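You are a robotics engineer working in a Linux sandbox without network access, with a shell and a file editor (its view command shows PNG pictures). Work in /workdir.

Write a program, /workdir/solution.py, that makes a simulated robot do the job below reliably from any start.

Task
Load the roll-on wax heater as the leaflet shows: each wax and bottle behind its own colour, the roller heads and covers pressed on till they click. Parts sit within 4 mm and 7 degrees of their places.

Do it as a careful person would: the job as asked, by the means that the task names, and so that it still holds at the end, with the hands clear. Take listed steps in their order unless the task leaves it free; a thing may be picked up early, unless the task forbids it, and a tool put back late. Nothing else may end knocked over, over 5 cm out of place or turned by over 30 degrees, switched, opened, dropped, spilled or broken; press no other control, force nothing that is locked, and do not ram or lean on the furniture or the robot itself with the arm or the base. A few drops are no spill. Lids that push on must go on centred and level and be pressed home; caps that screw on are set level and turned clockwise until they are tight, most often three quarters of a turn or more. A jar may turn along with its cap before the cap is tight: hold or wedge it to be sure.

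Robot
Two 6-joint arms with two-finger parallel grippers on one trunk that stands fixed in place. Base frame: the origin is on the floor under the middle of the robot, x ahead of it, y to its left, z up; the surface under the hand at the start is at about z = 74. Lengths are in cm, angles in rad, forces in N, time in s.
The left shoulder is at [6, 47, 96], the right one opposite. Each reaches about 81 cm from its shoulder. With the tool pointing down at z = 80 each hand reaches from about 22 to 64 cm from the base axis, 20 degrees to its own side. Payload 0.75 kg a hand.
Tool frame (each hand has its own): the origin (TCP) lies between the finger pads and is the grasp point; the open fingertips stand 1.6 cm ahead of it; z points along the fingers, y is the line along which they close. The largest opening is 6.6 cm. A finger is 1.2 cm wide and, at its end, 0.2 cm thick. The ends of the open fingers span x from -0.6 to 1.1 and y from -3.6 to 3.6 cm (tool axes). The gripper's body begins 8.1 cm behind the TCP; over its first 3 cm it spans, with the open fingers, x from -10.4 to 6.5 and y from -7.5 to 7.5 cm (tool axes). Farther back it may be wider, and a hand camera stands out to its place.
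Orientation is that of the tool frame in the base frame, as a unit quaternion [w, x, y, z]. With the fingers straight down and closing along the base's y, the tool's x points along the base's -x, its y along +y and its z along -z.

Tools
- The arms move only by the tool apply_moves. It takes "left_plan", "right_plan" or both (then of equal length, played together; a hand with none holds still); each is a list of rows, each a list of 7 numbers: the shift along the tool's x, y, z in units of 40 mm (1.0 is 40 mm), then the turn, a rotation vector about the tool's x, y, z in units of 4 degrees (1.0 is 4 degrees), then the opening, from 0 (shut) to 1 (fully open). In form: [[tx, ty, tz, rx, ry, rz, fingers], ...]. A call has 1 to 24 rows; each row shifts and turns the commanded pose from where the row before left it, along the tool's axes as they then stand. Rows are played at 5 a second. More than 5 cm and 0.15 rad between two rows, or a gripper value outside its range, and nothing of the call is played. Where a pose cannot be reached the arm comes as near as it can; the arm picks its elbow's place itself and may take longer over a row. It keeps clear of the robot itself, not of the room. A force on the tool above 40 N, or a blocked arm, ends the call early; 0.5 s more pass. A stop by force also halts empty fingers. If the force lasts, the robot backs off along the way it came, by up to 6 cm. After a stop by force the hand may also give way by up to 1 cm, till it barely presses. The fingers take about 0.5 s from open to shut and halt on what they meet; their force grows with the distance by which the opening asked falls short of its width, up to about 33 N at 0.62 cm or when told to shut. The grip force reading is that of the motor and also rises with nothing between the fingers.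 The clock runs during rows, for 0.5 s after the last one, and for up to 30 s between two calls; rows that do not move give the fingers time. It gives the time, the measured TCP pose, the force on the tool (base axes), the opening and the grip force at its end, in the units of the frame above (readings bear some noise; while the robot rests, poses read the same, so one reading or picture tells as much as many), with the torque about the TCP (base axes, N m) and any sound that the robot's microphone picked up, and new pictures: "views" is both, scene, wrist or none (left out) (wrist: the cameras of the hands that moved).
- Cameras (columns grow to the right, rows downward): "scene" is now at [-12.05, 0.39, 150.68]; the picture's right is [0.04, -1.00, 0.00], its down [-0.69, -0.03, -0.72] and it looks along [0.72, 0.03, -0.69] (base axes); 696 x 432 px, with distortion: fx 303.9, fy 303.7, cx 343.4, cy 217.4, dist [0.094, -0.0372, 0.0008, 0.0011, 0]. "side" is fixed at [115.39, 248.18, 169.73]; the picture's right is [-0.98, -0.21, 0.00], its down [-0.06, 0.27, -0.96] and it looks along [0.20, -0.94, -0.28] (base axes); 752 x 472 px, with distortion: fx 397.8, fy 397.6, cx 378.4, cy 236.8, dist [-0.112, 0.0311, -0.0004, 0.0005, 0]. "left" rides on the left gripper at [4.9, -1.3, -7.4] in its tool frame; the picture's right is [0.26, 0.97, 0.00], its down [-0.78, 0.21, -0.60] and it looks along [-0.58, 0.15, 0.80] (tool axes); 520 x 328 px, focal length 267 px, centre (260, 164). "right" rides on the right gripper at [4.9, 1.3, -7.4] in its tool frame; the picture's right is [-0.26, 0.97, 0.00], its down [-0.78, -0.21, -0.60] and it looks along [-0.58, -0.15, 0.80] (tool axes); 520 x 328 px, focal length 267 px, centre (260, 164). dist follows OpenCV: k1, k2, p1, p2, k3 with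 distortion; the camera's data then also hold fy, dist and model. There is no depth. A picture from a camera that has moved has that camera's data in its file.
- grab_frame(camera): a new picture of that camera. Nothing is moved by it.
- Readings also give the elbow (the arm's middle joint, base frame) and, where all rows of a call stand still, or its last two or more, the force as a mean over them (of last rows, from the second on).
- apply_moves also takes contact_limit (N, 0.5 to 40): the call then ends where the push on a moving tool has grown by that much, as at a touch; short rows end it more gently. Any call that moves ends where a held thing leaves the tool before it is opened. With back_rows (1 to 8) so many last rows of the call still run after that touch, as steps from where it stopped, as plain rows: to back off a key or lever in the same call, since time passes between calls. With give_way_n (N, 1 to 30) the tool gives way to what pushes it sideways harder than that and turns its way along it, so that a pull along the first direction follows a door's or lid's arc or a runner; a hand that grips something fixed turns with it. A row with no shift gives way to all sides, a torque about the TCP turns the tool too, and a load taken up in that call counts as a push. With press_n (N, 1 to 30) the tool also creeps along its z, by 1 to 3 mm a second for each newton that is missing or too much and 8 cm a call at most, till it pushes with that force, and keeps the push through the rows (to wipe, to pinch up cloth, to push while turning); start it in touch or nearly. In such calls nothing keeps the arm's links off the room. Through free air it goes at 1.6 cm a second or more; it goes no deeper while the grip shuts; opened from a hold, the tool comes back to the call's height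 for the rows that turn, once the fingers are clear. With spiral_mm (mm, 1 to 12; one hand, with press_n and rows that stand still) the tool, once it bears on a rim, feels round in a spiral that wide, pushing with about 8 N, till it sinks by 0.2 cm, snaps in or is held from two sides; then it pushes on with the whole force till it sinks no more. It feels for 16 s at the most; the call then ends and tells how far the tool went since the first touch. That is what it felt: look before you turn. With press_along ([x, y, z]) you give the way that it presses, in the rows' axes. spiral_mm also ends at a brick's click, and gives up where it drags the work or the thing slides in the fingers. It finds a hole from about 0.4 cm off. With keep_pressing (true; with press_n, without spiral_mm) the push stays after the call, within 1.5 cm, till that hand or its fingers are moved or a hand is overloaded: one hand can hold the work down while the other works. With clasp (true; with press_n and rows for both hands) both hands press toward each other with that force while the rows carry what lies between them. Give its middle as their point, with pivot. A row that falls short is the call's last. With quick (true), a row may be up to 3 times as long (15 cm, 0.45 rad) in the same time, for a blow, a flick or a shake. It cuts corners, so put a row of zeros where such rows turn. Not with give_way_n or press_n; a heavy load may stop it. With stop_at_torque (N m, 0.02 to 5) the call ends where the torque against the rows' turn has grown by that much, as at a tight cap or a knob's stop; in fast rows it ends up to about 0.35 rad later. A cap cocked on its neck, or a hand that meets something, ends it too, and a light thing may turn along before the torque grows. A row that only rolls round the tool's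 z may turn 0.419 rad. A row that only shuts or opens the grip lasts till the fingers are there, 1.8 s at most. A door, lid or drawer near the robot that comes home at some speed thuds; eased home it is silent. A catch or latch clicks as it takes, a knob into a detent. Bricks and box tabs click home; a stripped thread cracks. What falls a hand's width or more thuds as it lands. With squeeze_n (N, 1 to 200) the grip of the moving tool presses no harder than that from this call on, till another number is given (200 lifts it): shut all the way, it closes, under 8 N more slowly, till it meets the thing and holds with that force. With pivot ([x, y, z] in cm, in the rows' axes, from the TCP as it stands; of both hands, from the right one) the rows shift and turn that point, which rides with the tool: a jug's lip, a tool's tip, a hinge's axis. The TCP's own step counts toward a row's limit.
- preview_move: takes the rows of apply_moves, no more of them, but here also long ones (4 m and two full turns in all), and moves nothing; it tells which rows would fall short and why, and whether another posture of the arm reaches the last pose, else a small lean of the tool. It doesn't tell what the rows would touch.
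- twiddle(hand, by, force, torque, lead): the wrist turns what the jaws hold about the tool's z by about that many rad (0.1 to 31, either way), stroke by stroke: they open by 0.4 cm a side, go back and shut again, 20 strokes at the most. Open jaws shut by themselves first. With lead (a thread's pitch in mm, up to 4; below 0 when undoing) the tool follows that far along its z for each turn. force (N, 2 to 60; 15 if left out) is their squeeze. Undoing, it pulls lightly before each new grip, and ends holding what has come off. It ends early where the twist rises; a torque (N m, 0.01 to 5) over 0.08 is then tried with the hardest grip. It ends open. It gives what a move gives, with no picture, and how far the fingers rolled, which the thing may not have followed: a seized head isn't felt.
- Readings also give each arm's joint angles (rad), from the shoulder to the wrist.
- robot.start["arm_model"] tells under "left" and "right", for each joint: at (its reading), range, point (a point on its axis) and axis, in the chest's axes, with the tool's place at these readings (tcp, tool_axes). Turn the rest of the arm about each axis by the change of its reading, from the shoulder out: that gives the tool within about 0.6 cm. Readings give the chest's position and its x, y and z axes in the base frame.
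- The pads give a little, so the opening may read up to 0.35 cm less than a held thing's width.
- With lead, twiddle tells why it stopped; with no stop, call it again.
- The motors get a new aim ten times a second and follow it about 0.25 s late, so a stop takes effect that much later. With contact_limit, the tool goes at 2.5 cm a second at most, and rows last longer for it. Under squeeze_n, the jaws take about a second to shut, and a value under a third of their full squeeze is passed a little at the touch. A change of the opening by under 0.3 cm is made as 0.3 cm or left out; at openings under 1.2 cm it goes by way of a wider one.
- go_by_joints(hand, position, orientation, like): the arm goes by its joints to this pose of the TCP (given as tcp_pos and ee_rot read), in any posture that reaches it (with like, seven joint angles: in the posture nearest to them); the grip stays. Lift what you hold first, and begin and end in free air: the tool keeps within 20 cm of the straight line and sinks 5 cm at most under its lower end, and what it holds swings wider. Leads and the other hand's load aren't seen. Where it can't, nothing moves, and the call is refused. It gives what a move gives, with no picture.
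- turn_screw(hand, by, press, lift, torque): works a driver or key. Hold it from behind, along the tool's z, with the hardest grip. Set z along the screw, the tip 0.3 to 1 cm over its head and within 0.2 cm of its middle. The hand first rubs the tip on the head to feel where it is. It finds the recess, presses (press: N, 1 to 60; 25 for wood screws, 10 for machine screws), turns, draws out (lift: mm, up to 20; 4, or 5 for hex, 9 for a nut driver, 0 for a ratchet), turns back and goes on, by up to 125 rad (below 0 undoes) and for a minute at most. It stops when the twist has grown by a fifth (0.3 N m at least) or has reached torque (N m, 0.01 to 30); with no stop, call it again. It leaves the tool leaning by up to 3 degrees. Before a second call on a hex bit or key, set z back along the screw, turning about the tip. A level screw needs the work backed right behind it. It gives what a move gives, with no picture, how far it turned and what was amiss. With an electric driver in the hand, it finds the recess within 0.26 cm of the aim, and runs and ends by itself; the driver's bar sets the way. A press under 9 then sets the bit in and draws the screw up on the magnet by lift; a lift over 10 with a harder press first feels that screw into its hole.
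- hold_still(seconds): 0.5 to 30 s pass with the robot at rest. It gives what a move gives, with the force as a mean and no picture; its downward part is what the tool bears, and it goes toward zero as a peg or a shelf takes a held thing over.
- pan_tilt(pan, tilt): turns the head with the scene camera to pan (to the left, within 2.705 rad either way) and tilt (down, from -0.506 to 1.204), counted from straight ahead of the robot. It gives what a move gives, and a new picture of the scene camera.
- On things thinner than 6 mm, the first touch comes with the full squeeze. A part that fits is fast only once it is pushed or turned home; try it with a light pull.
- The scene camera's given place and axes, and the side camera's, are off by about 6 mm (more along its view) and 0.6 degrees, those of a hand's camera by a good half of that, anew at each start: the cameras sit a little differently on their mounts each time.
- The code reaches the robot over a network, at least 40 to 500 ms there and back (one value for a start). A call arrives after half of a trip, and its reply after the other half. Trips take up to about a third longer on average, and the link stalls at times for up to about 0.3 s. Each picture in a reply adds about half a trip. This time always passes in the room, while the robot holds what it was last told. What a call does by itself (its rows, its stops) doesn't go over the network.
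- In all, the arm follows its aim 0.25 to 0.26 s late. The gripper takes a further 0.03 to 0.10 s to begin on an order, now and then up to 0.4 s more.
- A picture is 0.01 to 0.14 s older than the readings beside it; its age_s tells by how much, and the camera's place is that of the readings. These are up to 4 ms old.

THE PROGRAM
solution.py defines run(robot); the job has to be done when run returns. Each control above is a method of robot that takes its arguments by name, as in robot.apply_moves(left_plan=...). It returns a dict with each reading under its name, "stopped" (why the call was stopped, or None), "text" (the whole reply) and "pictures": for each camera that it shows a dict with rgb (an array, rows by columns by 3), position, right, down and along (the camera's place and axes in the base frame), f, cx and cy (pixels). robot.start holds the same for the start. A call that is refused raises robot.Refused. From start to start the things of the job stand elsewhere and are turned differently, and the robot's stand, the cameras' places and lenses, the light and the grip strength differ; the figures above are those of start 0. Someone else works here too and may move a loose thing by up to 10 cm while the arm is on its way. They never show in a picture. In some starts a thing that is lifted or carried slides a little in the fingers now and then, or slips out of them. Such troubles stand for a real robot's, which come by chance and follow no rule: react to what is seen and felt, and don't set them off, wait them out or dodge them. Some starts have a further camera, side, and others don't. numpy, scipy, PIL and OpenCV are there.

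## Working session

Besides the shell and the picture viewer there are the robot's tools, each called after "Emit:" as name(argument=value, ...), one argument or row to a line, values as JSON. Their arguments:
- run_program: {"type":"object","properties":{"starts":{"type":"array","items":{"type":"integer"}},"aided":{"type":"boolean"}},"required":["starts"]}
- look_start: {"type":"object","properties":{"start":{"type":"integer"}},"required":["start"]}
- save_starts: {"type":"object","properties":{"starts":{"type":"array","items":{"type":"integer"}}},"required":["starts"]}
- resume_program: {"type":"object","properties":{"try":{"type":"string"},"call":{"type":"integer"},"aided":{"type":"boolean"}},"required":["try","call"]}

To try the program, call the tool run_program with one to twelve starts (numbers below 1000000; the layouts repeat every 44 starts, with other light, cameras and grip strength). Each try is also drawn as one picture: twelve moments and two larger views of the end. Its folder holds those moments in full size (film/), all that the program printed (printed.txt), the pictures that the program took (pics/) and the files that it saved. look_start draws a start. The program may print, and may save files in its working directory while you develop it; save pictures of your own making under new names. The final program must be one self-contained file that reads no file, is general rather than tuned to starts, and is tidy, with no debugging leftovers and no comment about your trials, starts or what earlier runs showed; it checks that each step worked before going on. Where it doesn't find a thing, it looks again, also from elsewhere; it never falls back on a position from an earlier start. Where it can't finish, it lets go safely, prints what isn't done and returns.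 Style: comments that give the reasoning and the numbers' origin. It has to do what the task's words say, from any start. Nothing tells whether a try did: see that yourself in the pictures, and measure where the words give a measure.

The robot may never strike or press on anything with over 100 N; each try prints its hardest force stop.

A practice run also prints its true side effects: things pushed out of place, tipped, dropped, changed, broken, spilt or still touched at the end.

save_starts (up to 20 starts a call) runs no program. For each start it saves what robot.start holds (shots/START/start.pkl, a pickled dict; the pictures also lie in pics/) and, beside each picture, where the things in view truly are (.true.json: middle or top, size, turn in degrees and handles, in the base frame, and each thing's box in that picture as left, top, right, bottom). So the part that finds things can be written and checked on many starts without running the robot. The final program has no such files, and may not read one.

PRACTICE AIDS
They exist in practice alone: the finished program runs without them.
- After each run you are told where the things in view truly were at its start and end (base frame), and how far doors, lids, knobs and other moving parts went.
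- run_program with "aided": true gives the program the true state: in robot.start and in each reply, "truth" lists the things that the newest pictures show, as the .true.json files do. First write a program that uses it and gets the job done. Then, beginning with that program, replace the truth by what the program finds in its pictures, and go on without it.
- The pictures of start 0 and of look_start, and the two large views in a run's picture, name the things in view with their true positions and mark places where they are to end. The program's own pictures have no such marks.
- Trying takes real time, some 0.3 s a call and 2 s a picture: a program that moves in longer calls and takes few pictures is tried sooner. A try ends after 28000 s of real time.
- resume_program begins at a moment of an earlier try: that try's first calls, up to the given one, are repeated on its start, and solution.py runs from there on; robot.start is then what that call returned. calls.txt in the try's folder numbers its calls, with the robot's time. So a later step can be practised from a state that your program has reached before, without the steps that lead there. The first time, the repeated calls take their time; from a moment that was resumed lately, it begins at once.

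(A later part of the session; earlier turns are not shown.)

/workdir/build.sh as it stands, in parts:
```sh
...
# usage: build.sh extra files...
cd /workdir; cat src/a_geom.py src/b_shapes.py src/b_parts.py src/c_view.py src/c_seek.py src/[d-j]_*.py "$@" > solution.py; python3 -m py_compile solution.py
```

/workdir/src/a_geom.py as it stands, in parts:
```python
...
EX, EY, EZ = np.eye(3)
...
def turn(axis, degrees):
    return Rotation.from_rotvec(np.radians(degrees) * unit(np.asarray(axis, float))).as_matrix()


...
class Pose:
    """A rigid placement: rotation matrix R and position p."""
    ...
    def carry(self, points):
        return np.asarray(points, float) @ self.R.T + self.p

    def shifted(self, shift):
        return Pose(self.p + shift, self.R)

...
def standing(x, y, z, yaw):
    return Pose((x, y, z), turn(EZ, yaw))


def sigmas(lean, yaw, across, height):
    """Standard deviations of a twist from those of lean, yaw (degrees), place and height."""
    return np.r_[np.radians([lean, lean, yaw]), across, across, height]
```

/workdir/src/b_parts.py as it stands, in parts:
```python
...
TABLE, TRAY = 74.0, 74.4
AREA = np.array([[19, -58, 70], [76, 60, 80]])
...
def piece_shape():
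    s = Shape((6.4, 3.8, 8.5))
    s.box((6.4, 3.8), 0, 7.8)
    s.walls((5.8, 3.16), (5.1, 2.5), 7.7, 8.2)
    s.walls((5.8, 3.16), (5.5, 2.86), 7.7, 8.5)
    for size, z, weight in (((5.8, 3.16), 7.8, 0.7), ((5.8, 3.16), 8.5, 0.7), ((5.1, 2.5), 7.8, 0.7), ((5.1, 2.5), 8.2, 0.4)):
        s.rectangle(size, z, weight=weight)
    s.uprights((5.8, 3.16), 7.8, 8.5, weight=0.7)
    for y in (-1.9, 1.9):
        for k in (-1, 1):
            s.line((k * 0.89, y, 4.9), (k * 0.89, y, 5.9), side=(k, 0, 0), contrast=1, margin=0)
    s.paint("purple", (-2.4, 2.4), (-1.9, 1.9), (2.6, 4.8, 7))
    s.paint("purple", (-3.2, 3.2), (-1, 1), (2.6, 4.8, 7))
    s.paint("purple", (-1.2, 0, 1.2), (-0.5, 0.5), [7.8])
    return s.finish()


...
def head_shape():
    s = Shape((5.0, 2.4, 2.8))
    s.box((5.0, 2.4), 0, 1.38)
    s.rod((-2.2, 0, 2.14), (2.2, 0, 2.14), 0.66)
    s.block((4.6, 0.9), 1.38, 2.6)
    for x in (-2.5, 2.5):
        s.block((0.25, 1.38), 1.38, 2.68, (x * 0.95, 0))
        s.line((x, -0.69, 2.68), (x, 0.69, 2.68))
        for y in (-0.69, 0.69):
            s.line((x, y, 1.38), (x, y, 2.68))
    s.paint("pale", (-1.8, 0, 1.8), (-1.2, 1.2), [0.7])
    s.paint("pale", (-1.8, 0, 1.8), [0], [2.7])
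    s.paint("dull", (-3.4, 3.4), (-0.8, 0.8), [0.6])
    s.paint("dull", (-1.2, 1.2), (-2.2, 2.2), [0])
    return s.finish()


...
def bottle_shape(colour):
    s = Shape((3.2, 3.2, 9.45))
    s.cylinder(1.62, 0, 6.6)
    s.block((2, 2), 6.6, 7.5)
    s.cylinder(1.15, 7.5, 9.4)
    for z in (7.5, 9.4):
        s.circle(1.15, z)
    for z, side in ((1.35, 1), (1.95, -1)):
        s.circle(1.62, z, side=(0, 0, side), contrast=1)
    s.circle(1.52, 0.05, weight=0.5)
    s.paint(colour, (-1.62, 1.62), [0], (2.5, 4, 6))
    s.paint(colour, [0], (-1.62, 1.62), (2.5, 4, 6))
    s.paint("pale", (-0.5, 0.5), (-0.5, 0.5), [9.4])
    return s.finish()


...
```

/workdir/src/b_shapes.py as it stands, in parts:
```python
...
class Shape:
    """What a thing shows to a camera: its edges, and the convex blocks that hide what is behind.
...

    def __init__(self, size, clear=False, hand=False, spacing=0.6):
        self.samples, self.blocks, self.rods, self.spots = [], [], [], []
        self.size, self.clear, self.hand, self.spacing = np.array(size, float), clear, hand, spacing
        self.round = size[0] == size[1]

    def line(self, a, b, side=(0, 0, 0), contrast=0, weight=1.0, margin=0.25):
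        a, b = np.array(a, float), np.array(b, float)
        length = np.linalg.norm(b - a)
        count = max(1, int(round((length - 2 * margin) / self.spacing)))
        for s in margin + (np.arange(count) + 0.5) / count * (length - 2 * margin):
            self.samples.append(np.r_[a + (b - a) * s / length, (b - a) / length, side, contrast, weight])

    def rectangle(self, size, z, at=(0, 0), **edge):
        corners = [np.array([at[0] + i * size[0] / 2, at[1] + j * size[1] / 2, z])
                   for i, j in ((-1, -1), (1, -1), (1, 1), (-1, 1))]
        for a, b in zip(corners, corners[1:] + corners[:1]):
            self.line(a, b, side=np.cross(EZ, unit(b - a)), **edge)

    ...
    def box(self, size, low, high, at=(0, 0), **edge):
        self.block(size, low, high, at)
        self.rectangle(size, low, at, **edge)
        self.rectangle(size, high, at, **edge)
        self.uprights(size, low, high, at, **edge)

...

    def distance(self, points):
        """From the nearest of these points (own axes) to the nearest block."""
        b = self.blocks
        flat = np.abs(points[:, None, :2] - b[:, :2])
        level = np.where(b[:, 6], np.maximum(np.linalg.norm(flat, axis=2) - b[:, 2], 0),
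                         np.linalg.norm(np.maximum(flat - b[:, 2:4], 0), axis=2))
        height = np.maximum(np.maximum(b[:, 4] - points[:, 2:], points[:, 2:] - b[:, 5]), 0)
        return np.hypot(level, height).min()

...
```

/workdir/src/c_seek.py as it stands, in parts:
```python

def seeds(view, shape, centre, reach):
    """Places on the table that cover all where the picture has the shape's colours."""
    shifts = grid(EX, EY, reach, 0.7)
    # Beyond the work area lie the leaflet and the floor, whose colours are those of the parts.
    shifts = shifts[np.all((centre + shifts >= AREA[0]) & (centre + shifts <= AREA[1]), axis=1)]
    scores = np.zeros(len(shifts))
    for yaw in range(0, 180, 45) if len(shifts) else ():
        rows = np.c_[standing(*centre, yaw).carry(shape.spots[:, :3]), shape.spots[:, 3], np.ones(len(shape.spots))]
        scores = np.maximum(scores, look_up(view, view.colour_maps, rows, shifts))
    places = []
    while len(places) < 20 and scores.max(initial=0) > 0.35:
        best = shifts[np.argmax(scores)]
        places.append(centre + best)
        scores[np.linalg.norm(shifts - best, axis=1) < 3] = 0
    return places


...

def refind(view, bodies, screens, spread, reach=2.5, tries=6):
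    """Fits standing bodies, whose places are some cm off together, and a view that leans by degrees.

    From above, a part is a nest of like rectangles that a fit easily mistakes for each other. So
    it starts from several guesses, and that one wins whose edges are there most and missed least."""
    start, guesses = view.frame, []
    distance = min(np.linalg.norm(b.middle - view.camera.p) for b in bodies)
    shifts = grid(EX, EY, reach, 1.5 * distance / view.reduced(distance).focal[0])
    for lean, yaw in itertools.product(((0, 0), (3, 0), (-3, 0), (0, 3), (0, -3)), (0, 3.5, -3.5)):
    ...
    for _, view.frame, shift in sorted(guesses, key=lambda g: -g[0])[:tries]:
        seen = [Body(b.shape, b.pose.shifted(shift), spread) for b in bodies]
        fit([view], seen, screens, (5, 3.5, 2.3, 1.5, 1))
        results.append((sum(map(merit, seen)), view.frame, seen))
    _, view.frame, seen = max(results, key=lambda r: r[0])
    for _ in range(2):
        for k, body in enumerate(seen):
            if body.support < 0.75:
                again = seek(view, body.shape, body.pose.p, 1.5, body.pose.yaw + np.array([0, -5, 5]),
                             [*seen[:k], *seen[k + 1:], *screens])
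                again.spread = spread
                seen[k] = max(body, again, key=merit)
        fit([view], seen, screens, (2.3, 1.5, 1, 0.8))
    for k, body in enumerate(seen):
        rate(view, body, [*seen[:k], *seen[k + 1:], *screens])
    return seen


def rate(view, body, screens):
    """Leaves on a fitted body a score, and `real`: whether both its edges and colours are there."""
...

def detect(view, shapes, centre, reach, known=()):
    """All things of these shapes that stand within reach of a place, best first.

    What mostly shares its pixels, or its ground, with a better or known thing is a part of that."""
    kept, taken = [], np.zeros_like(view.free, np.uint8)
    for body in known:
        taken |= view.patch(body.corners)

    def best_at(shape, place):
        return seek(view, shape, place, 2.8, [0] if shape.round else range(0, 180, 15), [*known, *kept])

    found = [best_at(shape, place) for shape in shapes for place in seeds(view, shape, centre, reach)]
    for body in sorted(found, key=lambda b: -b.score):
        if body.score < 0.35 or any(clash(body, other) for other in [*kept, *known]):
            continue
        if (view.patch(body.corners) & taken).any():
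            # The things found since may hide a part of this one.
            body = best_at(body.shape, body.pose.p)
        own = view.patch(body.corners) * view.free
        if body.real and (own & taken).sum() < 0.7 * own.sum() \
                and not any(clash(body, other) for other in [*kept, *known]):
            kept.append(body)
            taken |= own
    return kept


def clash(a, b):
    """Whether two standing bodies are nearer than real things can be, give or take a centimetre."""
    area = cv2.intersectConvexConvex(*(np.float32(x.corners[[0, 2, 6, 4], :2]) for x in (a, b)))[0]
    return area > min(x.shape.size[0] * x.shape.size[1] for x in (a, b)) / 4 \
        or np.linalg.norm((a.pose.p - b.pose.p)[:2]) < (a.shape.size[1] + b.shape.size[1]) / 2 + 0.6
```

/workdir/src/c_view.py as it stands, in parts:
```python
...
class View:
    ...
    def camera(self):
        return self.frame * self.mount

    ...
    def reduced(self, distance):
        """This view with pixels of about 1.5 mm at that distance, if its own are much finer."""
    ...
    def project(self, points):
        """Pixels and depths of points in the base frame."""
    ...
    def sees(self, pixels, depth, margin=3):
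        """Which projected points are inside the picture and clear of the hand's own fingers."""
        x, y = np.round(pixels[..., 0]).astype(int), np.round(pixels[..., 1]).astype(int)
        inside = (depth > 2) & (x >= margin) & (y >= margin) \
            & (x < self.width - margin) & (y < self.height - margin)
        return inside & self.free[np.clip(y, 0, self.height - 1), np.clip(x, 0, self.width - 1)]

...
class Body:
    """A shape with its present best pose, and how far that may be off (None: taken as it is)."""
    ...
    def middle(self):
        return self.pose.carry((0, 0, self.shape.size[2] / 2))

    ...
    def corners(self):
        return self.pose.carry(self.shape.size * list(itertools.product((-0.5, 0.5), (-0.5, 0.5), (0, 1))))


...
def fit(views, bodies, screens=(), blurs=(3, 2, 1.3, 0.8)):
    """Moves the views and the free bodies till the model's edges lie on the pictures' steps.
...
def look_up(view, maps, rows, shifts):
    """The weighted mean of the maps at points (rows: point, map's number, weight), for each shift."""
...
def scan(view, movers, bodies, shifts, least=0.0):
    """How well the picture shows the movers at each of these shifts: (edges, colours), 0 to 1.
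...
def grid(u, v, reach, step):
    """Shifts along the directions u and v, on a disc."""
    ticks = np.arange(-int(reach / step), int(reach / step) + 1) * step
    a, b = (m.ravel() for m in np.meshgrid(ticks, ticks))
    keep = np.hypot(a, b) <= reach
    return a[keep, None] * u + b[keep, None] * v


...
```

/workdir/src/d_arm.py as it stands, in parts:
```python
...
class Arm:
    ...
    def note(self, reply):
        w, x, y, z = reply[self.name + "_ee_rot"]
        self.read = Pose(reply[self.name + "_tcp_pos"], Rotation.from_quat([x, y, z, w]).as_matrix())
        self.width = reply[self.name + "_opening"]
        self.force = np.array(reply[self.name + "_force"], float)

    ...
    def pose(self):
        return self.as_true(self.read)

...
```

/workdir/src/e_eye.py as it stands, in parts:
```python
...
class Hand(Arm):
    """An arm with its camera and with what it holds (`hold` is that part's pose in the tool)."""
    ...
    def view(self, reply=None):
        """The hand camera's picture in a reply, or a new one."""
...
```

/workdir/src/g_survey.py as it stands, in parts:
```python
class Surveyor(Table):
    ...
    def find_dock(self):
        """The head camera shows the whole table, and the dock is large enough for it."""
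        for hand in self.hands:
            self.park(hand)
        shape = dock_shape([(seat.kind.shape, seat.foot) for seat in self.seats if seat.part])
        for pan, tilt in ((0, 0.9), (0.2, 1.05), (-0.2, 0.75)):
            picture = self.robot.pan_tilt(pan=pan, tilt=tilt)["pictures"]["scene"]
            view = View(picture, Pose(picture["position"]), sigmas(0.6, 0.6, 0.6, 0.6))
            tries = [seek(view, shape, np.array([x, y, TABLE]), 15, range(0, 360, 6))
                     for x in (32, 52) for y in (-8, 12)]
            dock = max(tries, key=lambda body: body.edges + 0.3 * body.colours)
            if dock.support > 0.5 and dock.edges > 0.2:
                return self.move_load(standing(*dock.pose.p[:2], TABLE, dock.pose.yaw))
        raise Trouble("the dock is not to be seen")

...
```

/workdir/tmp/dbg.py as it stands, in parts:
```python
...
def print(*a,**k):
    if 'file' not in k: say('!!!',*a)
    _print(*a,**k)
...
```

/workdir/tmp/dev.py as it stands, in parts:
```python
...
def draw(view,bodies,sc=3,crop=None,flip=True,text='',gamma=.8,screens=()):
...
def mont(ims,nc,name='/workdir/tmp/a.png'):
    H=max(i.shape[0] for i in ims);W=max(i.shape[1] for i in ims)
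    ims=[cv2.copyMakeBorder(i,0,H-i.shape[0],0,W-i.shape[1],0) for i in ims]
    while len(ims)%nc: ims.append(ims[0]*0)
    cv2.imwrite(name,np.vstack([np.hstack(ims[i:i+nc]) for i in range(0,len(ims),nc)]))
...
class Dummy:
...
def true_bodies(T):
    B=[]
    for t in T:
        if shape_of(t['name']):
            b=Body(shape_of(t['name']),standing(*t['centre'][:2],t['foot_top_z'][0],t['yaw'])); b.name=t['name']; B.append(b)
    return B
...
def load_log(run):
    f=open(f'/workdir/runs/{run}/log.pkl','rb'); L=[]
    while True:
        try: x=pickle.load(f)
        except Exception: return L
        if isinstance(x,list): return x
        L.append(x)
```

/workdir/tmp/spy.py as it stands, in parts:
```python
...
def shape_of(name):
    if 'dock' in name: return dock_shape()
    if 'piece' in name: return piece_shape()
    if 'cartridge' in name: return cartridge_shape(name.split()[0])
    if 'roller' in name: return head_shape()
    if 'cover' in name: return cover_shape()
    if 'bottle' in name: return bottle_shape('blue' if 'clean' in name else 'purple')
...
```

```bash
cd /workdir; grep -h "DROP\|trouble" runs/019_*/debug.txt | sed "s/{'name.*'centre'//; s/'size'.*'yaw'//; s/'foot_top_z'//" | sort -k3,3 -k5,5 | cut -c1-130; python3 - <<'E'
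import cv2,glob,numpy as np
ims=[]
for s in (14,16,17,18,19,15):
    f=sorted(glob.glob(f'/workdir/runs/019_start{s}/pics/*scene.png'))[-1]
    im=cv2.imread(f)[110:340,150:550]; ims.append(cv2.resize(im,None,fx=1.8,fy=1.8,interpolation=cv2.INTER_CUBIC))
cv2.imwrite('/workdir/tmp/a.png',np.vstack([np.hstack(ims[i:i+2]) for i in (0,2,4)]))
E
```

```text
DROP blue bottle h 16 [34.71 27.71] : [25.3, 29.0, 75.6], : -121.0, 'tilt': 90, : [73.3, 77.9]}
DROP purple bottle h 16 [36.69 -16.73] : [32.3, -19.7, 75.6], : -89.0, 'tilt': 90, : [73.8, 77.4]}
DROP purple bottle h 16 [44.96 -17.00] : [35.0, -24.9, 75.6], : 48.0, 'tilt': 90, : [73.4, 77.8]}
DROP blue bottle h 4 [27.65 26.76] : [30.4, 29.3, 78.8], : -89.0, 'tilt': 0, : [74.0, 83.5]}
DROP blue bottle h 4 [34.38 27.93] : [29.1, 30.6, 75.6], : -72.0, 'tilt': 90, : [73.4, 77.7]}
DROP blue bottle h 4 [34.76 27.64] : [32.9, 36.4, 75.6], : 69.0, 'tilt': 90, : [73.6, 77.6]}
DROP blue bottle h 4 [44.21 14.98] : [38.6, 25.3, 75.6], : 81.0, 'tilt': 90, : [73.4, 77.9]}
DROP purple bottle h 4 [27.95 -27.31] : [26.6, -28.1, 75.6], : -105.0, 'tilt': 90, : [73.3, 77.8]}
DROP purple bottle h 6 [45.12 -16.99] : [45.7, -23.0, 76.9], : -139.0, 'tilt': 79, : [73.9, 79.9]}
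DROP purple bottle h 8 [44.67 -16.95] : [39.4, -17.4, 76.6], : -113.0, 'tilt': 83, : [74.0, 79.2]}
DROP honey cartridge h 12 [45.52 -11.58] : [45.4, -4.5, 75.2], : 16.0, 'tilt': 90, : [74.0, 76.4]}
DROP honey cartridge h 12 [45.71 -11.31] : [40.7, -12.3, 75.8], : -127.0, 'tilt': 95, : [73.9, 77.8]}
DROP honey cartridge h 12 [46.47 -10.63] : [41.7, -3.0, 75.2], : 20.0, 'tilt': 90, : [74.0, 76.4]}
DROP honey cartridge h 12 [46.79 -10.47] : [49.7, -8.9, 76.2], : 138.0, 'tilt': 95, : [74.4, 78.1]}
DROP honey cartridge h 12 [48.50 -8.87] : [39.4, -21.3, 75.2], : -8.0, 'tilt': 90, : [74.0, 76.4]}
DROP aloe cartridge h 16 [39.90 -8.35] : [48.1, 6.7, 75.2], : 158.0, 'tilt': 90, : [74.0, 76.4]}
DROP honey cartridge h 16 [45.19 -11.89] : [41.6, -21.0, 75.9], : 149.0, 'tilt': 90, : [74.0, 77.7]}
DROP aloe cartridge h 4 [40.37 -7.93] : [36.6, -13.0, 76.0], : -96.0, 'tilt': 81, : [74.0, 78.1]}
DROP aloe cartridge h 4 [40.51 -7.86] : [39.4, -21.3, 75.2], : -8.0, 'tilt': 90, : [74.0, 76.4]}
DROP aloe cartridge h 6 [40.54 -7.84] : [37.1, -12.5, 77.1], : -90.0, 'tilt': 78, : [74.8, 79.4]}
DROP aloe cartridge h 8 [40.28 -7.96] : [41.7, -3.0, 75.2], : 20.0, 'tilt': 90, : [74.0, 76.4]}
DROP aloe cartridge h 8 [40.40 -7.92] : [41.9, -21.4, 76.0], : 161.0, 'tilt': 90, : [74.0, 78.0]}
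DROP aloe cover h 12 [36.60 14.80] : [33.7, 20.2, 76.7], : -111.0, 'tilt': 90, : [74.0, 79.4]}
DROP rose cover h 12 [28.00 26.00] : [26.1, 36.2, 77.2], : 60.0, 'tilt': 90, : [74.0, 80.4]}
DROP aloe cover h 4 [36.42 14.91] : [36.5, 15.8, 77.7], : -99.0, 'tilt': 13, : [74.0, 81.4]}
DROP aloe cover h 4 [36.72 14.69] : [34.9, 15.3, 77.3], : -77.0, 'tilt': 53, : [74.0, 80.6]}
DROP honey cover h 4 [44.79 14.61] : [42.7, 14.2, 77.7], : -118.0, 'tilt': 14, : [74.0, 81.5]}
DROP rose cover h 4 [27.98 25.80] : [26.5, 26.6, 75.9], : -98.0, 'tilt': 90, : [74.0, 77.8]}
DROP aloe cover h 8 [36.25 14.97] : [33.5, 20.8, 76.6], : -47.0, 'tilt': 76, : [74.0, 79.1]}
DROP aloe cover h 8 [36.29 14.96] : [30.3, 22.7, 77.5], : -34.0, 'tilt': 157, : [74.0, 81.0]}
DROP honey cover h 8 [44.47 14.88] : [39.6, 11.0, 75.9], : -110.0, 'tilt': 90, : [74.0, 77.8]}
DROP honey cover h 8 [44.74 14.67] : [46.4, 19.3, 76.9], : -102.0, 'tilt': 0, : [74.0, 79.9]}
DROP rose cover h 8 [27.99 26.17] : [23.2, 24.1, 75.9], : -33.0, 'tilt': 90, : [74.0, 77.8]}
DROP rose cover h 9 [27.85 26.52] : [30.4, 22.8, 77.4], : -35.0, 'tilt': 155, : [74.0, 80.9]}
trouble the cover is no longer where it was
trouble the cover is no longer where it was
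trouble the cover is no longer where it was
DROP honey hand piece h 12 [40.41 2.91] : [42.4, 9.5, 78.2], : -100.0, 'tilt': 0, : [74.0, 82.5]}
DROP honey hand piece h 4 [40.14 2.99] : [41.1, 5.7, 78.2], : -103.0, 'tilt': 0, : [74.0, 82.5]}
DROP honey hand piece h 4 [40.17 2.99] : [41.1, 7.8, 78.2], : -95.0, 'tilt': 0, : [74.0, 82.5]}
DROP honey hand piece h 4 [40.26 2.97] : [41.4, 6.0, 78.2], : -108.0, 'tilt': 0, : [74.0, 82.5]}
DROP honey hand piece h 4 [40.37 2.93] : [41.7, 6.9, 78.2], : -98.0, 'tilt': 0, : [74.0, 82.5]}
DROP honey hand piece h 8 [39.62 3.77] : [37.0, 24.7, 75.9], : 57.0, 'tilt': 90, : [74.0, 77.8]}
DROP rose hand piece h 10 [48.15 6.99] : [41.1, 7.8, 78.2], : -95.0, 'tilt': 0, : [74.0, 82.5]}
DROP rose hand piece h 12 [46.83 8.39] : [49.1, 18.7, 77.2], : 64.0, 'tilt': 90, : [74.0, 80.4]}
DROP rose hand piece h 16 [47.02 8.34] : [41.7, 6.9, 78.2], : -98.0, 'tilt': 0, : [74.0, 82.5]}
DROP rose hand piece h 8 [48.12 6.99] : [41.1, 5.7, 78.2], : -103.0, 'tilt': 0, : [74.0, 82.5]}
DROP rose hand piece h 8 [48.26 6.97] : [41.5, 6.3, 78.2], : -106.0, 'tilt': 0, : [74.0, 82.5]}
DROP rose hand piece h 8 [48.43 6.90] : [42.4, 9.5, 78.2], : -100.0, 'tilt': 0, : [74.0, 82.5]}
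DROP aloe roller head h 12 [36.67 -16.74] : [27.0, -23.5, 75.1], : -58.0, 'tilt': 111, : [73.5, 76.7]}
DROP aloe roller head h 16 [36.88 -16.47] : [39.3, -19.3, 77.8], : -78.0, 'tilt': 0, : [76.4, 79.2]}
DROP aloe roller head h 4 [36.42 -16.91] : [37.7, -22.2, 75.4], : -81.0, 'tilt': 0, : [74.0, 76.8]}
DROP aloe roller head h 4 [36.50 -16.86] : [38.6, -21.2, 75.8], : -99.0, 'tilt': 0, : [74.4, 77.2]}
DROP aloe roller head h 8 [36.73 -16.68] : [38.0, -20.4, 76.1], : -43.0, 'tilt': 16, : [74.0, 78.2]}
DROP rose roller head h 16 [27.98 -26.80] : [31.0, -27.7, 75.4], : -87.0, 'tilt': 0, : [74.0, 76.8]}
DROP rose roller head h 4 [27.97 -27.24] : [27.0, -29.6, 75.1], : -61.0, 'tilt': 111, : [73.5, 76.7]}
DROP rose roller head h 6 [28.00 -27.07] : [26.8, -23.1, 75.1], : -59.0, 'tilt': 111, : [73.5, 76.7]}
trouble no roller head is within reach
trouble no roller head is within reach
trouble the roller head is no longer where it was
```

View /workdir/tmp/a.png

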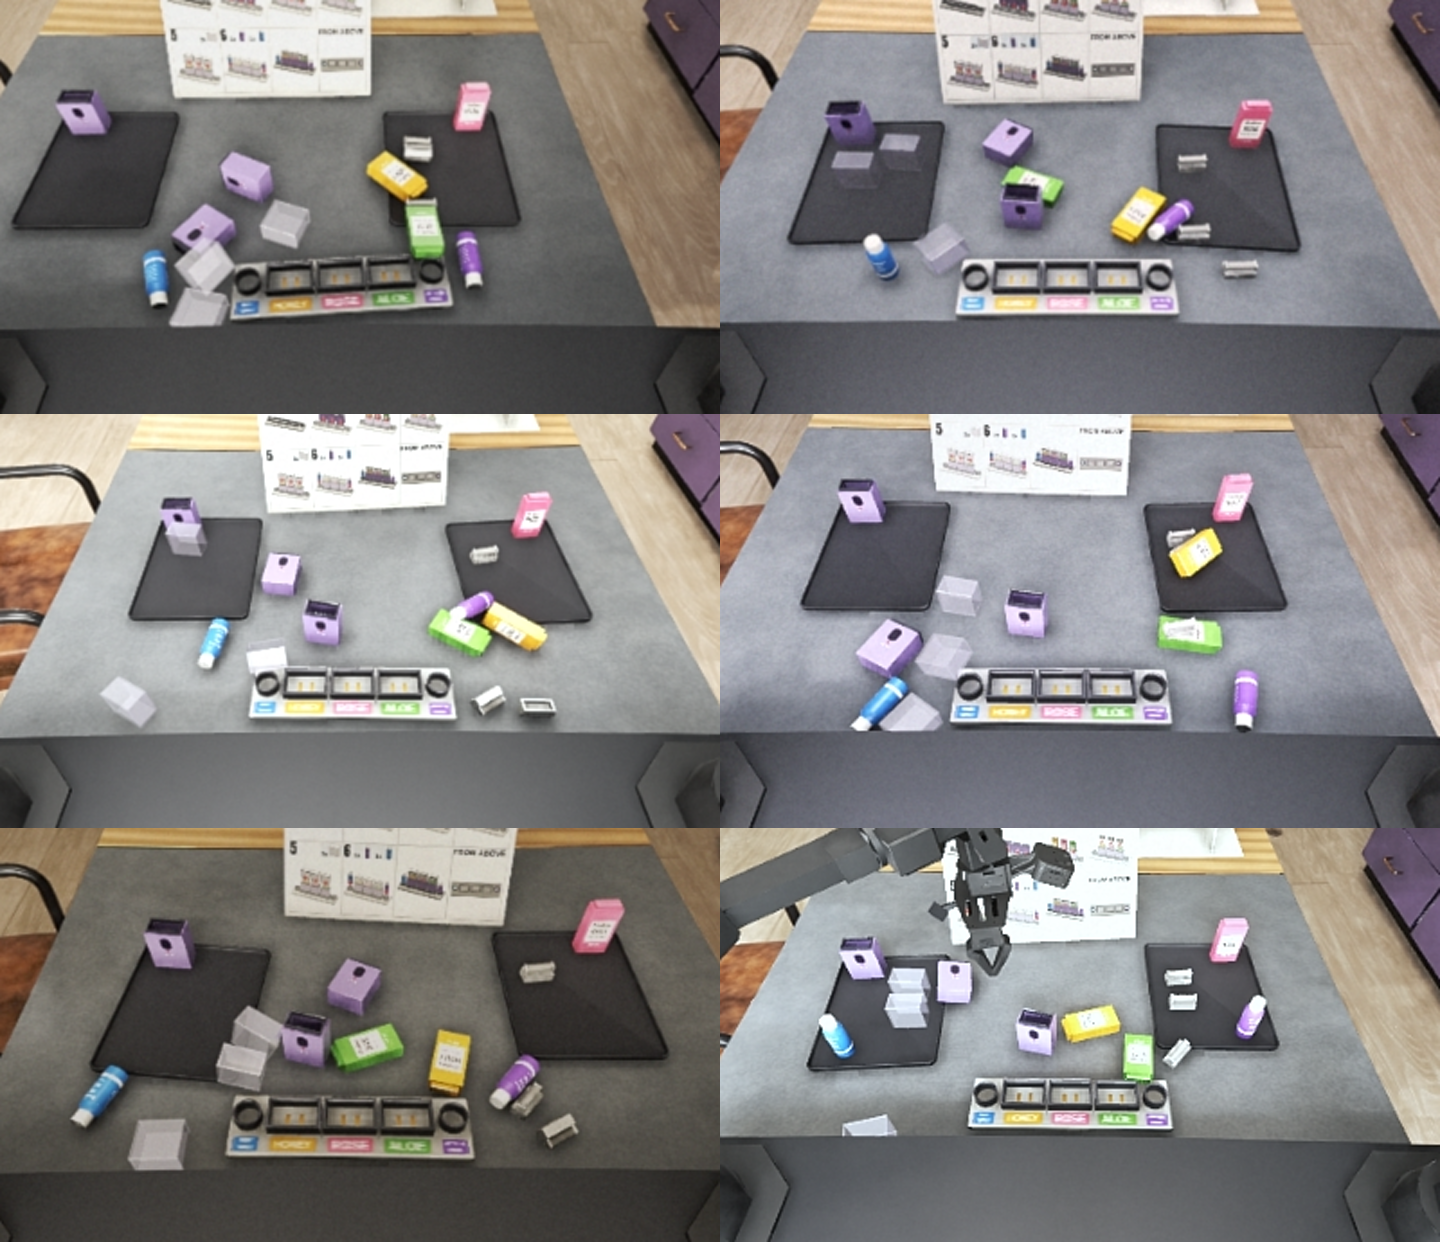

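```bash
cd /workdir; cat > tmp/fal.py <<'E'
exec(open('/workdir/tmp/dev.py').read())
def fallen_views(s):
    run=f'019_start{s}'; log=load_log(run); st=pickle.load(open(f'/workdir/shots/{s}/start.pkl','rb')); rob=Dummy(st)
    n0=int([l for l in open(f'/workdir/runs/{run}/debug.txt') if l.startswith('SURVEY')][0].split()[1])
    M=eval(open(f'/workdir/runs/{run}/state_end.txt').read())
    H={n:Hand(rob,n) for n in ('left','right')}
    for h,m in zip(H.values(),M): h.mount=Pose(*m)
    V=[];T={}
    for r in log[n0:]:
        for t in r.get('truth') or []:
            if shape_of(t['name']) and t['centre'][2]>70: T[(t['name'],tuple(np.round(t['centre'][:2],0)))]=t
        for n in r.get('pictures',{}):
            if n in H: H[n].note(r); v=H[n].view(r); v.hand=H[n]; v.reply=r; V.append(v)
    return V,list(T.values())
E
cat > tmp/t46.py <<'E'
exec(open('/workdir/tmp/fal.py').read())
ims=[]
for s in (14,16,17,18,19):
    V,T=fallen_views(s)
    for t in T:
        if sys.argv[1] in t['name'] and (t['tilt']>5 or sys.argv[1]=='cover' and t['centre'][2]<77.1):
            c=np.array(t['centre']); vs=[v for v in V if v.sees(*v.project(c),margin=40)]
            if not vs: continue
            v=min(vs,key=lambda v:np.linalg.norm(v.camera.p-c)); px,d=v.project(c); half=int(6/d*v.focal[0])
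            im=cv2.getRectSubPix(np.ascontiguousarray(v.rgb[:,:,::-1]),(2*half,2*half),tuple(map(float,px)))
            im=np.ascontiguousarray(cv2.resize(im,(330,330),interpolation=cv2.INTER_CUBIC)[::-1,::-1])
            cv2.putText(im,f"{s} tilt {t['tilt']} z {c[2]} d {d:.0f}",(4,16),0,.5,(0,255,255),1); ims.append(im)
mont(ims,4)
print(len(ims),[t['size'] for t in T])
E
python3 tmp/t46.py cover
```

```text
12 [[34.5, 9.8, 3.4], [6.4, 3.8, 8.5], [5.0, 2.4, 10.6], [6.4, 3.8, 8.5], [5.0, 2.4, 10.6], [6.4, 3.8, 8.5], [5.0, 2.4, 10.6], [3.2, 3.2, 9.5], [3.2, 3.2, 9.5], [5.0, 2.4, 2.8], [6.4, 3.8, 5.9], [5.0, 2.4, 2.8], [6.4, 3.8, 5.9], [5.0, 2.4, 2.8], [6.4, 3.8, 5.9]]
```

View /workdir/tmp/a.png

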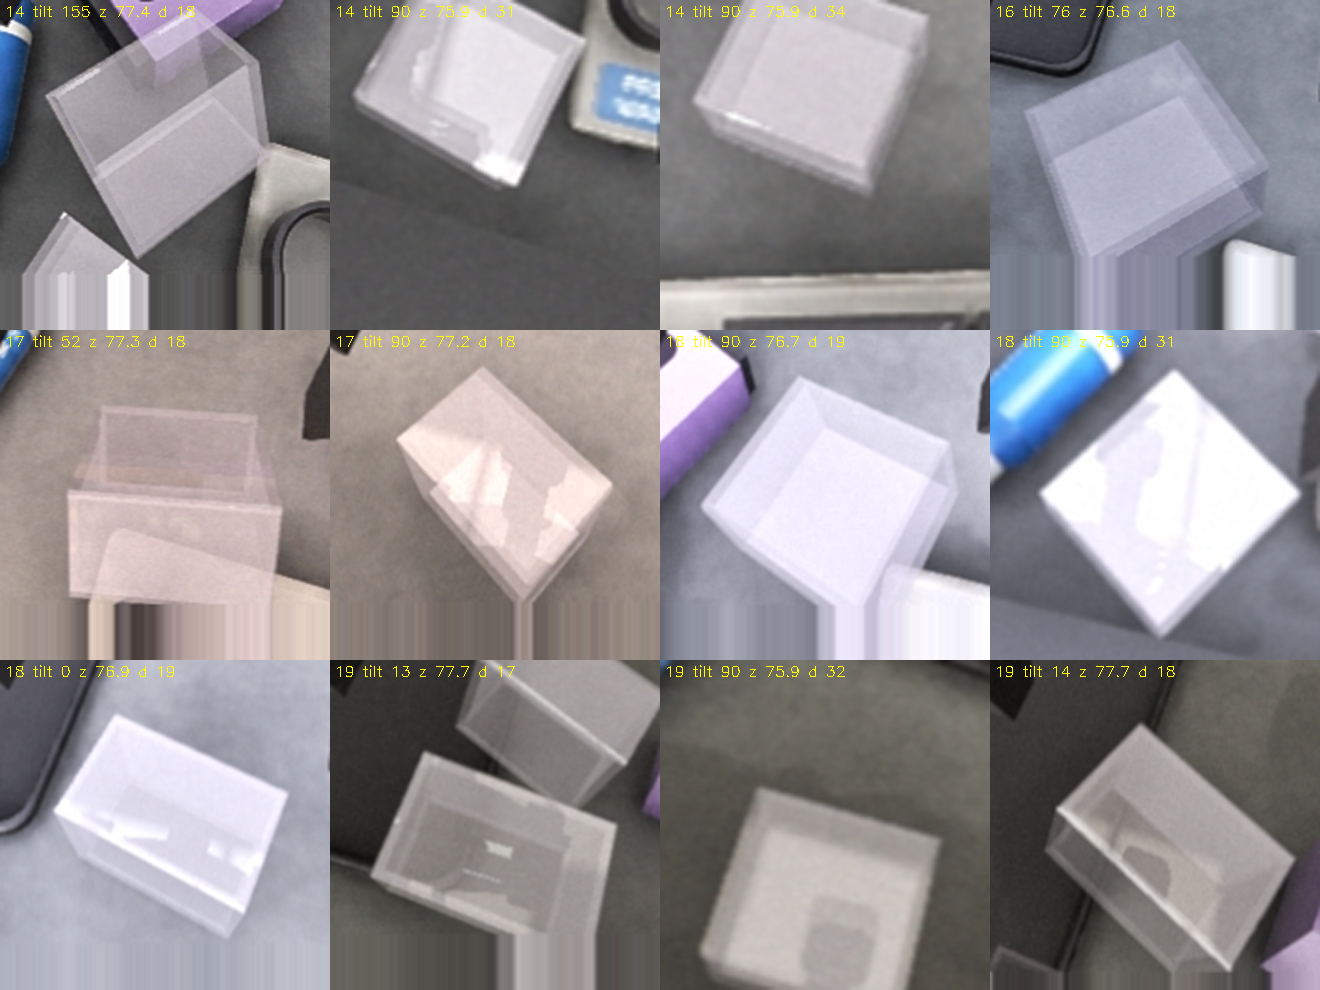

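```bash
cd /workdir; sed -i "s/if sys.argv\[1\] in t\['name'\]/if any(a in t['name'] for a in sys.argv[1:])/; s/330,330/260,260/; s/mont(ims,4)/mont(ims,6)/; s/half=int(6\/d/half=int((3.6 if 'roller' in t['name'] else 7)\/d/" tmp/t46.py; python3 tmp/t46.py roller piece cartridge bottle | cut -c1-20
```

```text
29 [[34.5, 9.8, 3.4]
```

View /workdir/tmp/a.png

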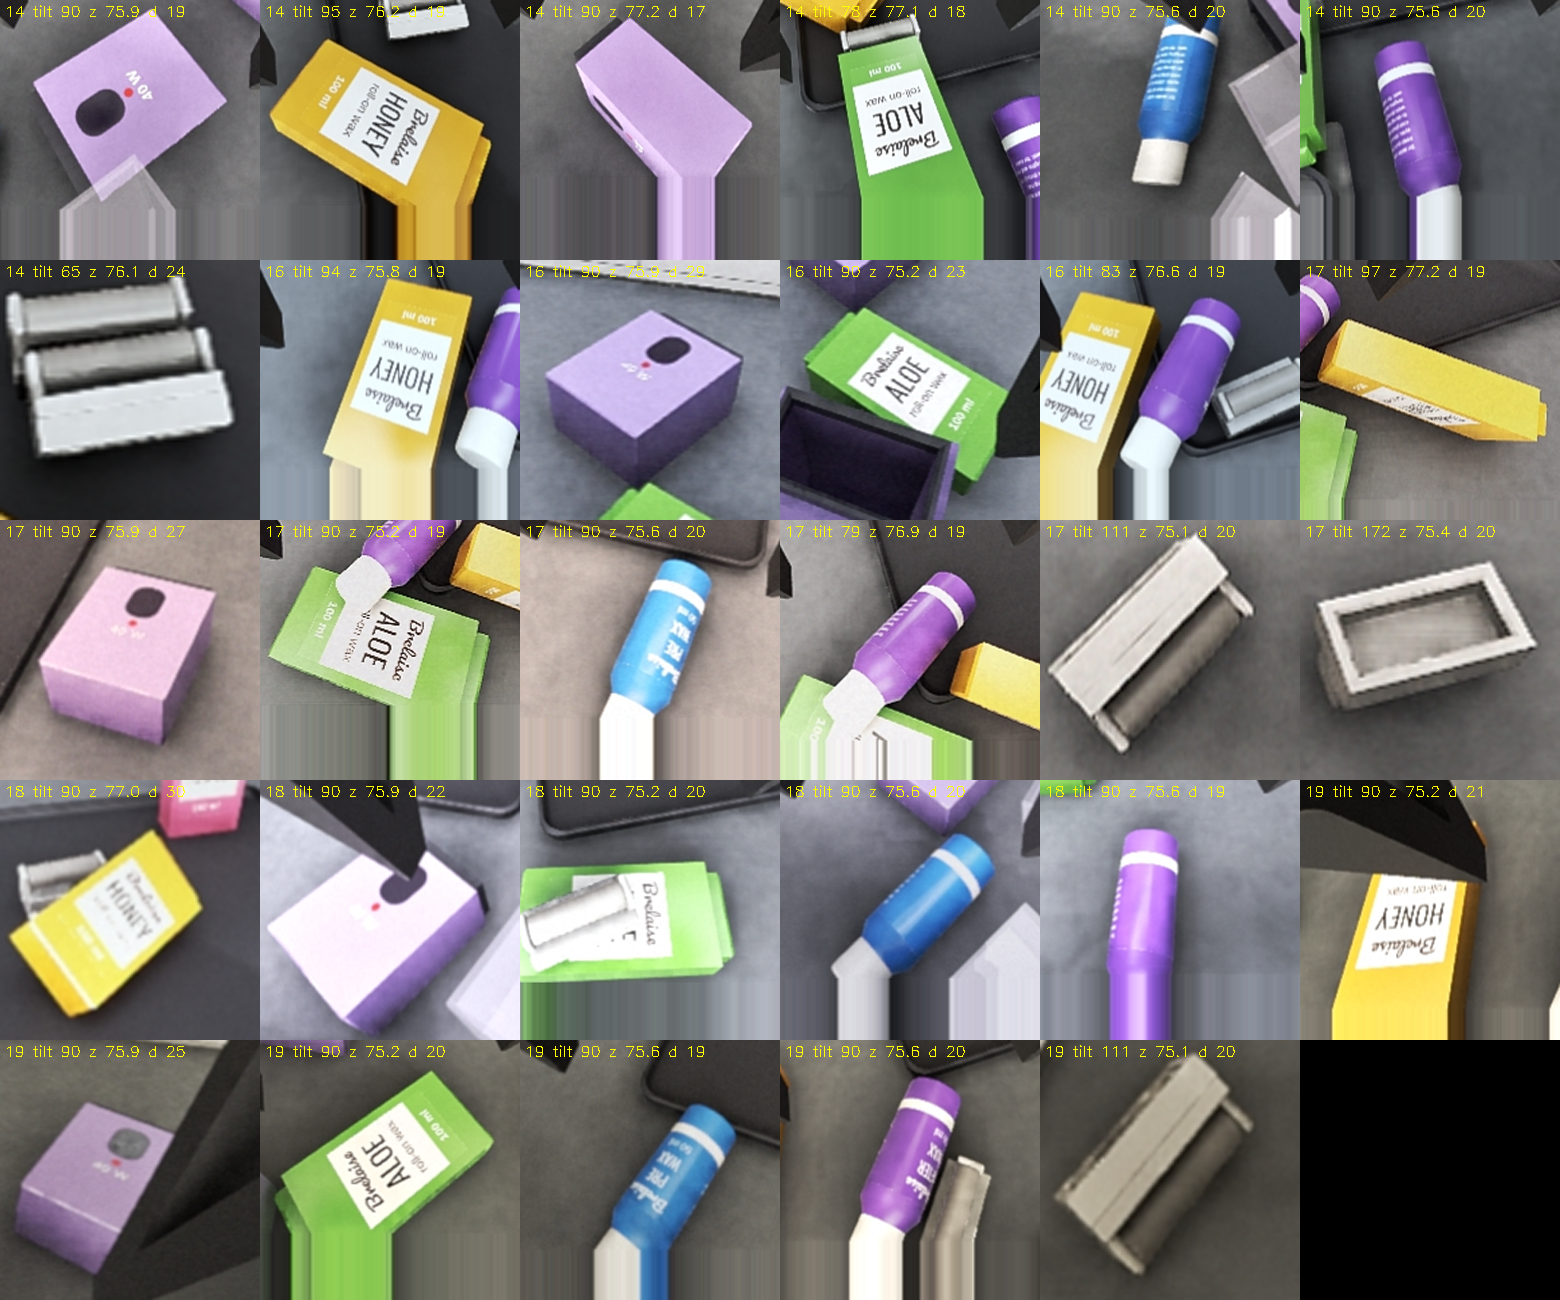

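```bash
cd /workdir; python3 - <<'E'
import re
def sub(f,a,b,n=1):
    s=open(f).read(); assert s.count(a)>=1,(f,a); open(f,'w').write(s.replace(a,b)) 
sub('src/b_shapes.py','''    def __init__(self, size, clear=False, hand=False, spacing=0.6):
        self.samples, self.blocks, self.rods, self.spots = [], [], [], []
        self.size, self.clear, self.hand, self.spacing = np.array(size, float), clear, hand, spacing
        self.round = size[0] == size[1]
''','''    def __init__(self, size, clear=False, hand=False, spacing=0.6, falls=((EX, 90), (EY, 90))):
        self.samples, self.blocks, self.rods, self.spots = [], [], [], []
        self.size, self.clear, self.hand, self.spacing = np.array(size, float), clear, hand, spacing
        self.round = size[0] == size[1]
        # The attitudes in which it can rest: standing, and turned over as `falls` tells.
        self.rests = [np.eye(3)] + [turn(*fall) for fall in falls]
''')
sub('src/b_shapes.py','''    def distance(self, points):''','''    def resting(self, R, place):
        """The pose in this attitude with the middle over `place` and the lowest point level with it."""
        x, y, _ = R[:, 2] * self.size[2] / 2
        return Pose(place - np.array([x, y, (self.hull @ R[2]).min()]), R)

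    def distance(self, points):''')
sub('src/b_parts.py','s = Shape((6.4, 3.8, 8.5))','s = Shape((6.4, 3.8, 8.5), falls=((EX, 90), (EY, 90), (EX, 180)))')
sub('src/b_parts.py','''    for y in (-1.9, 1.9):
        for k in (-1, 1):
            s.line((k * 0.89, y, 4.9), (k * 0.89, y, 5.9), side=(k, 0, 0), contrast=1, margin=0)
''','''    # The window is an oval.
    oval = [(0, 4.0), (0.63, 4.27), (0.89, 4.9), (0.89, 5.9), (0.63, 6.53), (0, 6.8)]
    for y, k, (a, b) in itertools.product((-1.9, 1.9), (-1, 1), itertools.pairwise(oval)):
        s.line((k * a[0], y, a[1]), (k * b[0], y, b[1]), side=(k * (b[1] - a[1]), 0, a[0] - b[0]), contrast=1, margin=0)
''')
sub('src/b_parts.py','''    s = Shape((5.0, 2.4, 2.8))
    s.box((5.0, 2.4), 0, 1.38)
''','''    s = Shape((5.0, 2.4, 2.8), falls=((EX, 111), (EY, 90), (EX, 175)))
    s.box((5.0, 2.4), 0, 1.38)
    s.rectangle((4.25, 1.62), 0, contrast=-1)
''')
sub('src/b_parts.py','s = Shape((3.2, 3.2, 9.45))','s = Shape((3.2, 3.2, 9.45), falls=((EX, 90),))')
s=open('src/c_seek.py').read()
a=s.index('def seeds'); b=s.index('def refind')
s=s[:a]+'''def attitudes(shape, step, fallen):
    """The ways that a shape can stand, or also lie, at yaws `step` degrees apart."""
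    upright = [turn(EZ, yaw) for yaw in range(0, 1 if shape.round else 180, step)]
    return upright + [turn(EZ, yaw) @ R for R in shape.rests[1:] for yaw in range(0, 360, step) if fallen]


def seeds(view, shape, centre, reach, fallen):
    """Places on the table that cover all where the picture has the shape's colours."""
    shifts = grid(EX, EY, reach, 0.7)
    # Beyond the work area lie the leaflet and the floor, whose colours are those of the parts.
    shifts = shifts[np.all((centre + shifts >= AREA[0]) & (centre + shifts <= AREA[1]), axis=1)]
    scores = np.zeros(len(shifts))
    for R in attitudes(shape, 45, fallen) if len(shifts) else ():
        rows = np.c_[shape.resting(R, centre).carry(shape.spots[:, :3]), shape.spots[:, 3], np.ones(len(shape.spots))]
        scores = np.maximum(scores, look_up(view, view.colour_maps, rows, shifts))
    places = []
    while len(places) < 20 and scores.max(initial=0) > 0.35:
        best = shifts[np.argmax(scores)]
        places.append(centre + best)
        scores[np.linalg.norm(shifts - best, axis=1) < 3] = 0
    return places


def seek(view, shape, poses, reach, screens=(), spread=sigmas(0.7, 8, 1.0, 0.1), tries=1):
    """The best of these poses of a shape, shifted level by up to `reach`: a fitted, rated body."""
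    guesses = [Body(shape, pose, spread) for pose in poses]
    distance = np.linalg.norm(guesses[0].middle - view.camera.p)
    small = view.reduced(distance)
    shifts = grid(EX, EY, reach, 1.5 * distance / small.focal[0])
    for body in guesses:
        edges, colours = scan(small, [body], [body, *screens], shifts, least=0.4)
        best = np.argmax(edges + 0.6 * colours)
        body.pose = body.prior = body.pose.shifted(shifts[best])
        body.score = edges[best] + 0.6 * colours[best]
    guesses = sorted(guesses, key=lambda b: -b.score)[:tries]
    for body in guesses:
        still = copy.copy(view)
        still.prior, still.spread = view.frame, sigmas(0.01, 0.01, 0.01, 0.01)
        fit([still], [body], screens, (2.5, 1.6, 1.0) if small.width == view.width else (4, 2.5, 1.6, 1.0))
        rate(view, body, screens)
    return max(guesses, key=lambda b: b.score)


def examine(view, shape, place, screens):
    """The best pose near a place for a part that may have fallen over, or be propped on a rim."""
    loose = sigmas(4, 8, 1.0, 0.4)
    flat = seek(view, shape, [shape.resting(R, place) for R in attitudes(shape, 15, True)], 3.5, screens, loose, 8)
    place = np.r_[flat.middle[:2], place[2]]
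    leans = [turn(turn(EZ, azimuth) @ EX, 15) @ turn(EZ, yaw) for azimuth in range(0, 360, 45) for yaw in (-8, 0, 8)]
    propped = seek(view, shape, [shape.resting(R @ flat.pose.R, place) for R in leans], 2, screens, loose, 4)
    return propped if propped.score > flat.score + 0.03 else flat


'''+s[b:]
s=s.replace('''                again = seek(view, body.shape, body.pose.p, 1.5, body.pose.yaw + np.array([0, -5, 5]),
                             [*seen[:k], *seen[k + 1:], *screens])
''','''                poses = [Pose(body.pose.p, turn(EZ, yaw) @ body.pose.R) for yaw in (0, -5, 5)]
                again = seek(view, body.shape, poses, 1.5, [*seen[:k], *seen[k + 1:], *screens])
''')
s=s.replace('''def detect(view, shapes, centre, reach, known=()):
    """All things of these shapes that stand within reach of a place, best first.''','''def detect(view, shapes, centre, reach, known=(), fallen=False):
    """All things of these shapes that stand, or also lie, within reach of a place; best first.''')
s=s.replace('''        return seek(view, shape, place, 2.8, [0] if shape.round else range(0, 180, 15), [*known, *kept])

    found = [best_at(shape, place) for shape in shapes for place in seeds(view, shape, centre, reach)]''','''        poses = [shape.resting(R, np.r_[place[:2], centre[2]]) for R in attitudes(shape, 15, fallen)]
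        return seek(view, shape, poses, 2.8, [*known, *kept], tries=3 if fallen else 1)

    found = [best_at(shape, place) for shape in shapes for place in seeds(view, shape, centre, reach, fallen)]''')
s=s.replace("body = best_at(body.shape, body.pose.p)","body = best_at(body.shape, body.middle)")
a=s.index('def clash')
s=s[:a]+'''def clash(a, b):
    """Whether two resting bodies are nearer than real things can be, give or take a centimetre."""
    outlines = [cv2.convexHull(np.float32(x.corners[:, :2])) for x in (a, b)]
    return cv2.intersectConvexConvex(*outlines)[0] > min(map(cv2.contourArea, outlines)) / 4 \\
        or np.linalg.norm((a.middle - b.middle)[:2]) < (a.shape.size[1] + b.shape.size[1]) / 2 + 0.6
'''
open('src/c_seek.py','w').write(s)
sub('src/g_survey.py','''            tries = [seek(view, shape, np.array([x, y, TABLE]), 15, range(0, 360, 6))''','''            tries = [seek(view, shape, [standing(x, y, TABLE, yaw) for yaw in range(0, 360, 6)], 15)''')
E
cat > tmp/t47.py <<'E'
exec(open('/workdir/tmp/fal.py').read())
ims=[]; rng=np.random.default_rng(0)
for s in (14,16,17,18,19):
    V,T=fallen_views(s)
    for t in T:
        if any(a in t['name'] for a in sys.argv[1:]) and (t['tilt']>5 or t['foot_top_z'][0]<74.2) and 'dock' not in t['name']:
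            c=np.array(t['centre']); vs=[v for v in V if v.sees(*v.project(c+np.array([[3,0,0],[-3,0,0],[0,3,0],[0,-3,0]])),margin=20).all()]
            if not vs: continue
            v=min(vs,key=lambda v:np.linalg.norm(v.camera.p-c)); t0=time.time()
            b=examine(v,shape_of(t['name']),np.r_[c[:2]+rng.normal(0,.5,2),74.2],[])
            px,d=v.project(b.middle); half=int((3.6 if 'roller' in t['name'] else 7)/d*v.focal[0]*2)
            im=cv2.getRectSubPix(draw(v,[b],2,flip=False),(2*half,2*half),tuple(map(float,px*2)))
            im=np.ascontiguousarray(cv2.resize(im,(310,310),interpolation=cv2.INTER_AREA)[::-1,::-1])
            cv2.putText(im,f"{s} tilt {t['tilt']}/{b.pose.lean:.0f} z {c[2]}/{b.middle[2]:.1f} {b.score:.2f}",(4,16),0,.5,(0,255,255),1); ims.append(im)
            print(s,t['name'][:12],t['tilt'],'%.0f'%b.pose.lean,np.round(b.middle-c,1),'d %.0f sc %.2f sup %.2f'%(d,b.score,b.support),'%.1fs'%(time.time()-t0))
mont(ims,5)
E
python3 tmp/t47.py piece roller
```

```text
14 wax hand pie 90 88 [ 2.  -0.6  0.7] d 24 sc 0.60 sup 0.66 0.6s
14 wax hand pie 90 88 [1.9 1.4 0.3] d 29 sc 0.63 sup 0.79 0.9s
14 roller head 65 113 [ 0.7  0.1 -0.4] d 24 sc 0.78 sup 0.60 0.4s
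16 wax hand pie 0 177 [ 2.8 -0.2  0.2] d 28 sc 0.54 sup 0.54 0.7s
16 wax hand pie 90 91 [-0.1  0.1 -0.1] d 29 sc 0.65 sup 0.80 1.1s
16 roller head 0 2 [-0.  -1.6  0.1] d 31 sc 0.64 sup 0.86 0.8s
17 wax hand pie 0 1 [ 0.3 -0.4 -0.1] d 33 sc 0.70 sup 0.67 0.9s
17 wax hand pie 90 88 [ 0.2 -0.2  0.1] d 28 sc 0.63 sup 0.76 0.8s
17 roller head 111 5 [0.8 0.3 0.5] d 34 sc 0.60 sup 0.70 0.8s
17 roller head 172 164 [ 0.7  0.3 -0.2] d 21 sc 0.78 sup 0.74 0.5s
18 wax hand pie 0 164 [ 1.8 -0.8  0.3] d 28 sc 0.51 sup 0.49 0.7s
18 wax hand pie 90 90 [-0.9  0.3  0.1] d 25 sc 0.61 sup 0.57 0.5s
19 wax hand pie 0 83 [-0.2  0.6 -0.6] d 18 sc 0.60 sup 0.60 0.5s
19 wax hand pie 90 89 [-0.   1.2  0.4] d 27 sc 0.83 sup 0.76 0.8s
19 roller head 0 173 [ 0.1  0.3 -0. ] d 31 sc 0.71 sup 0.66 0.8s
19 roller head 111 3 [0.4 1.  0.6] d 33 sc 0.67 sup 0.69 0.7s
```

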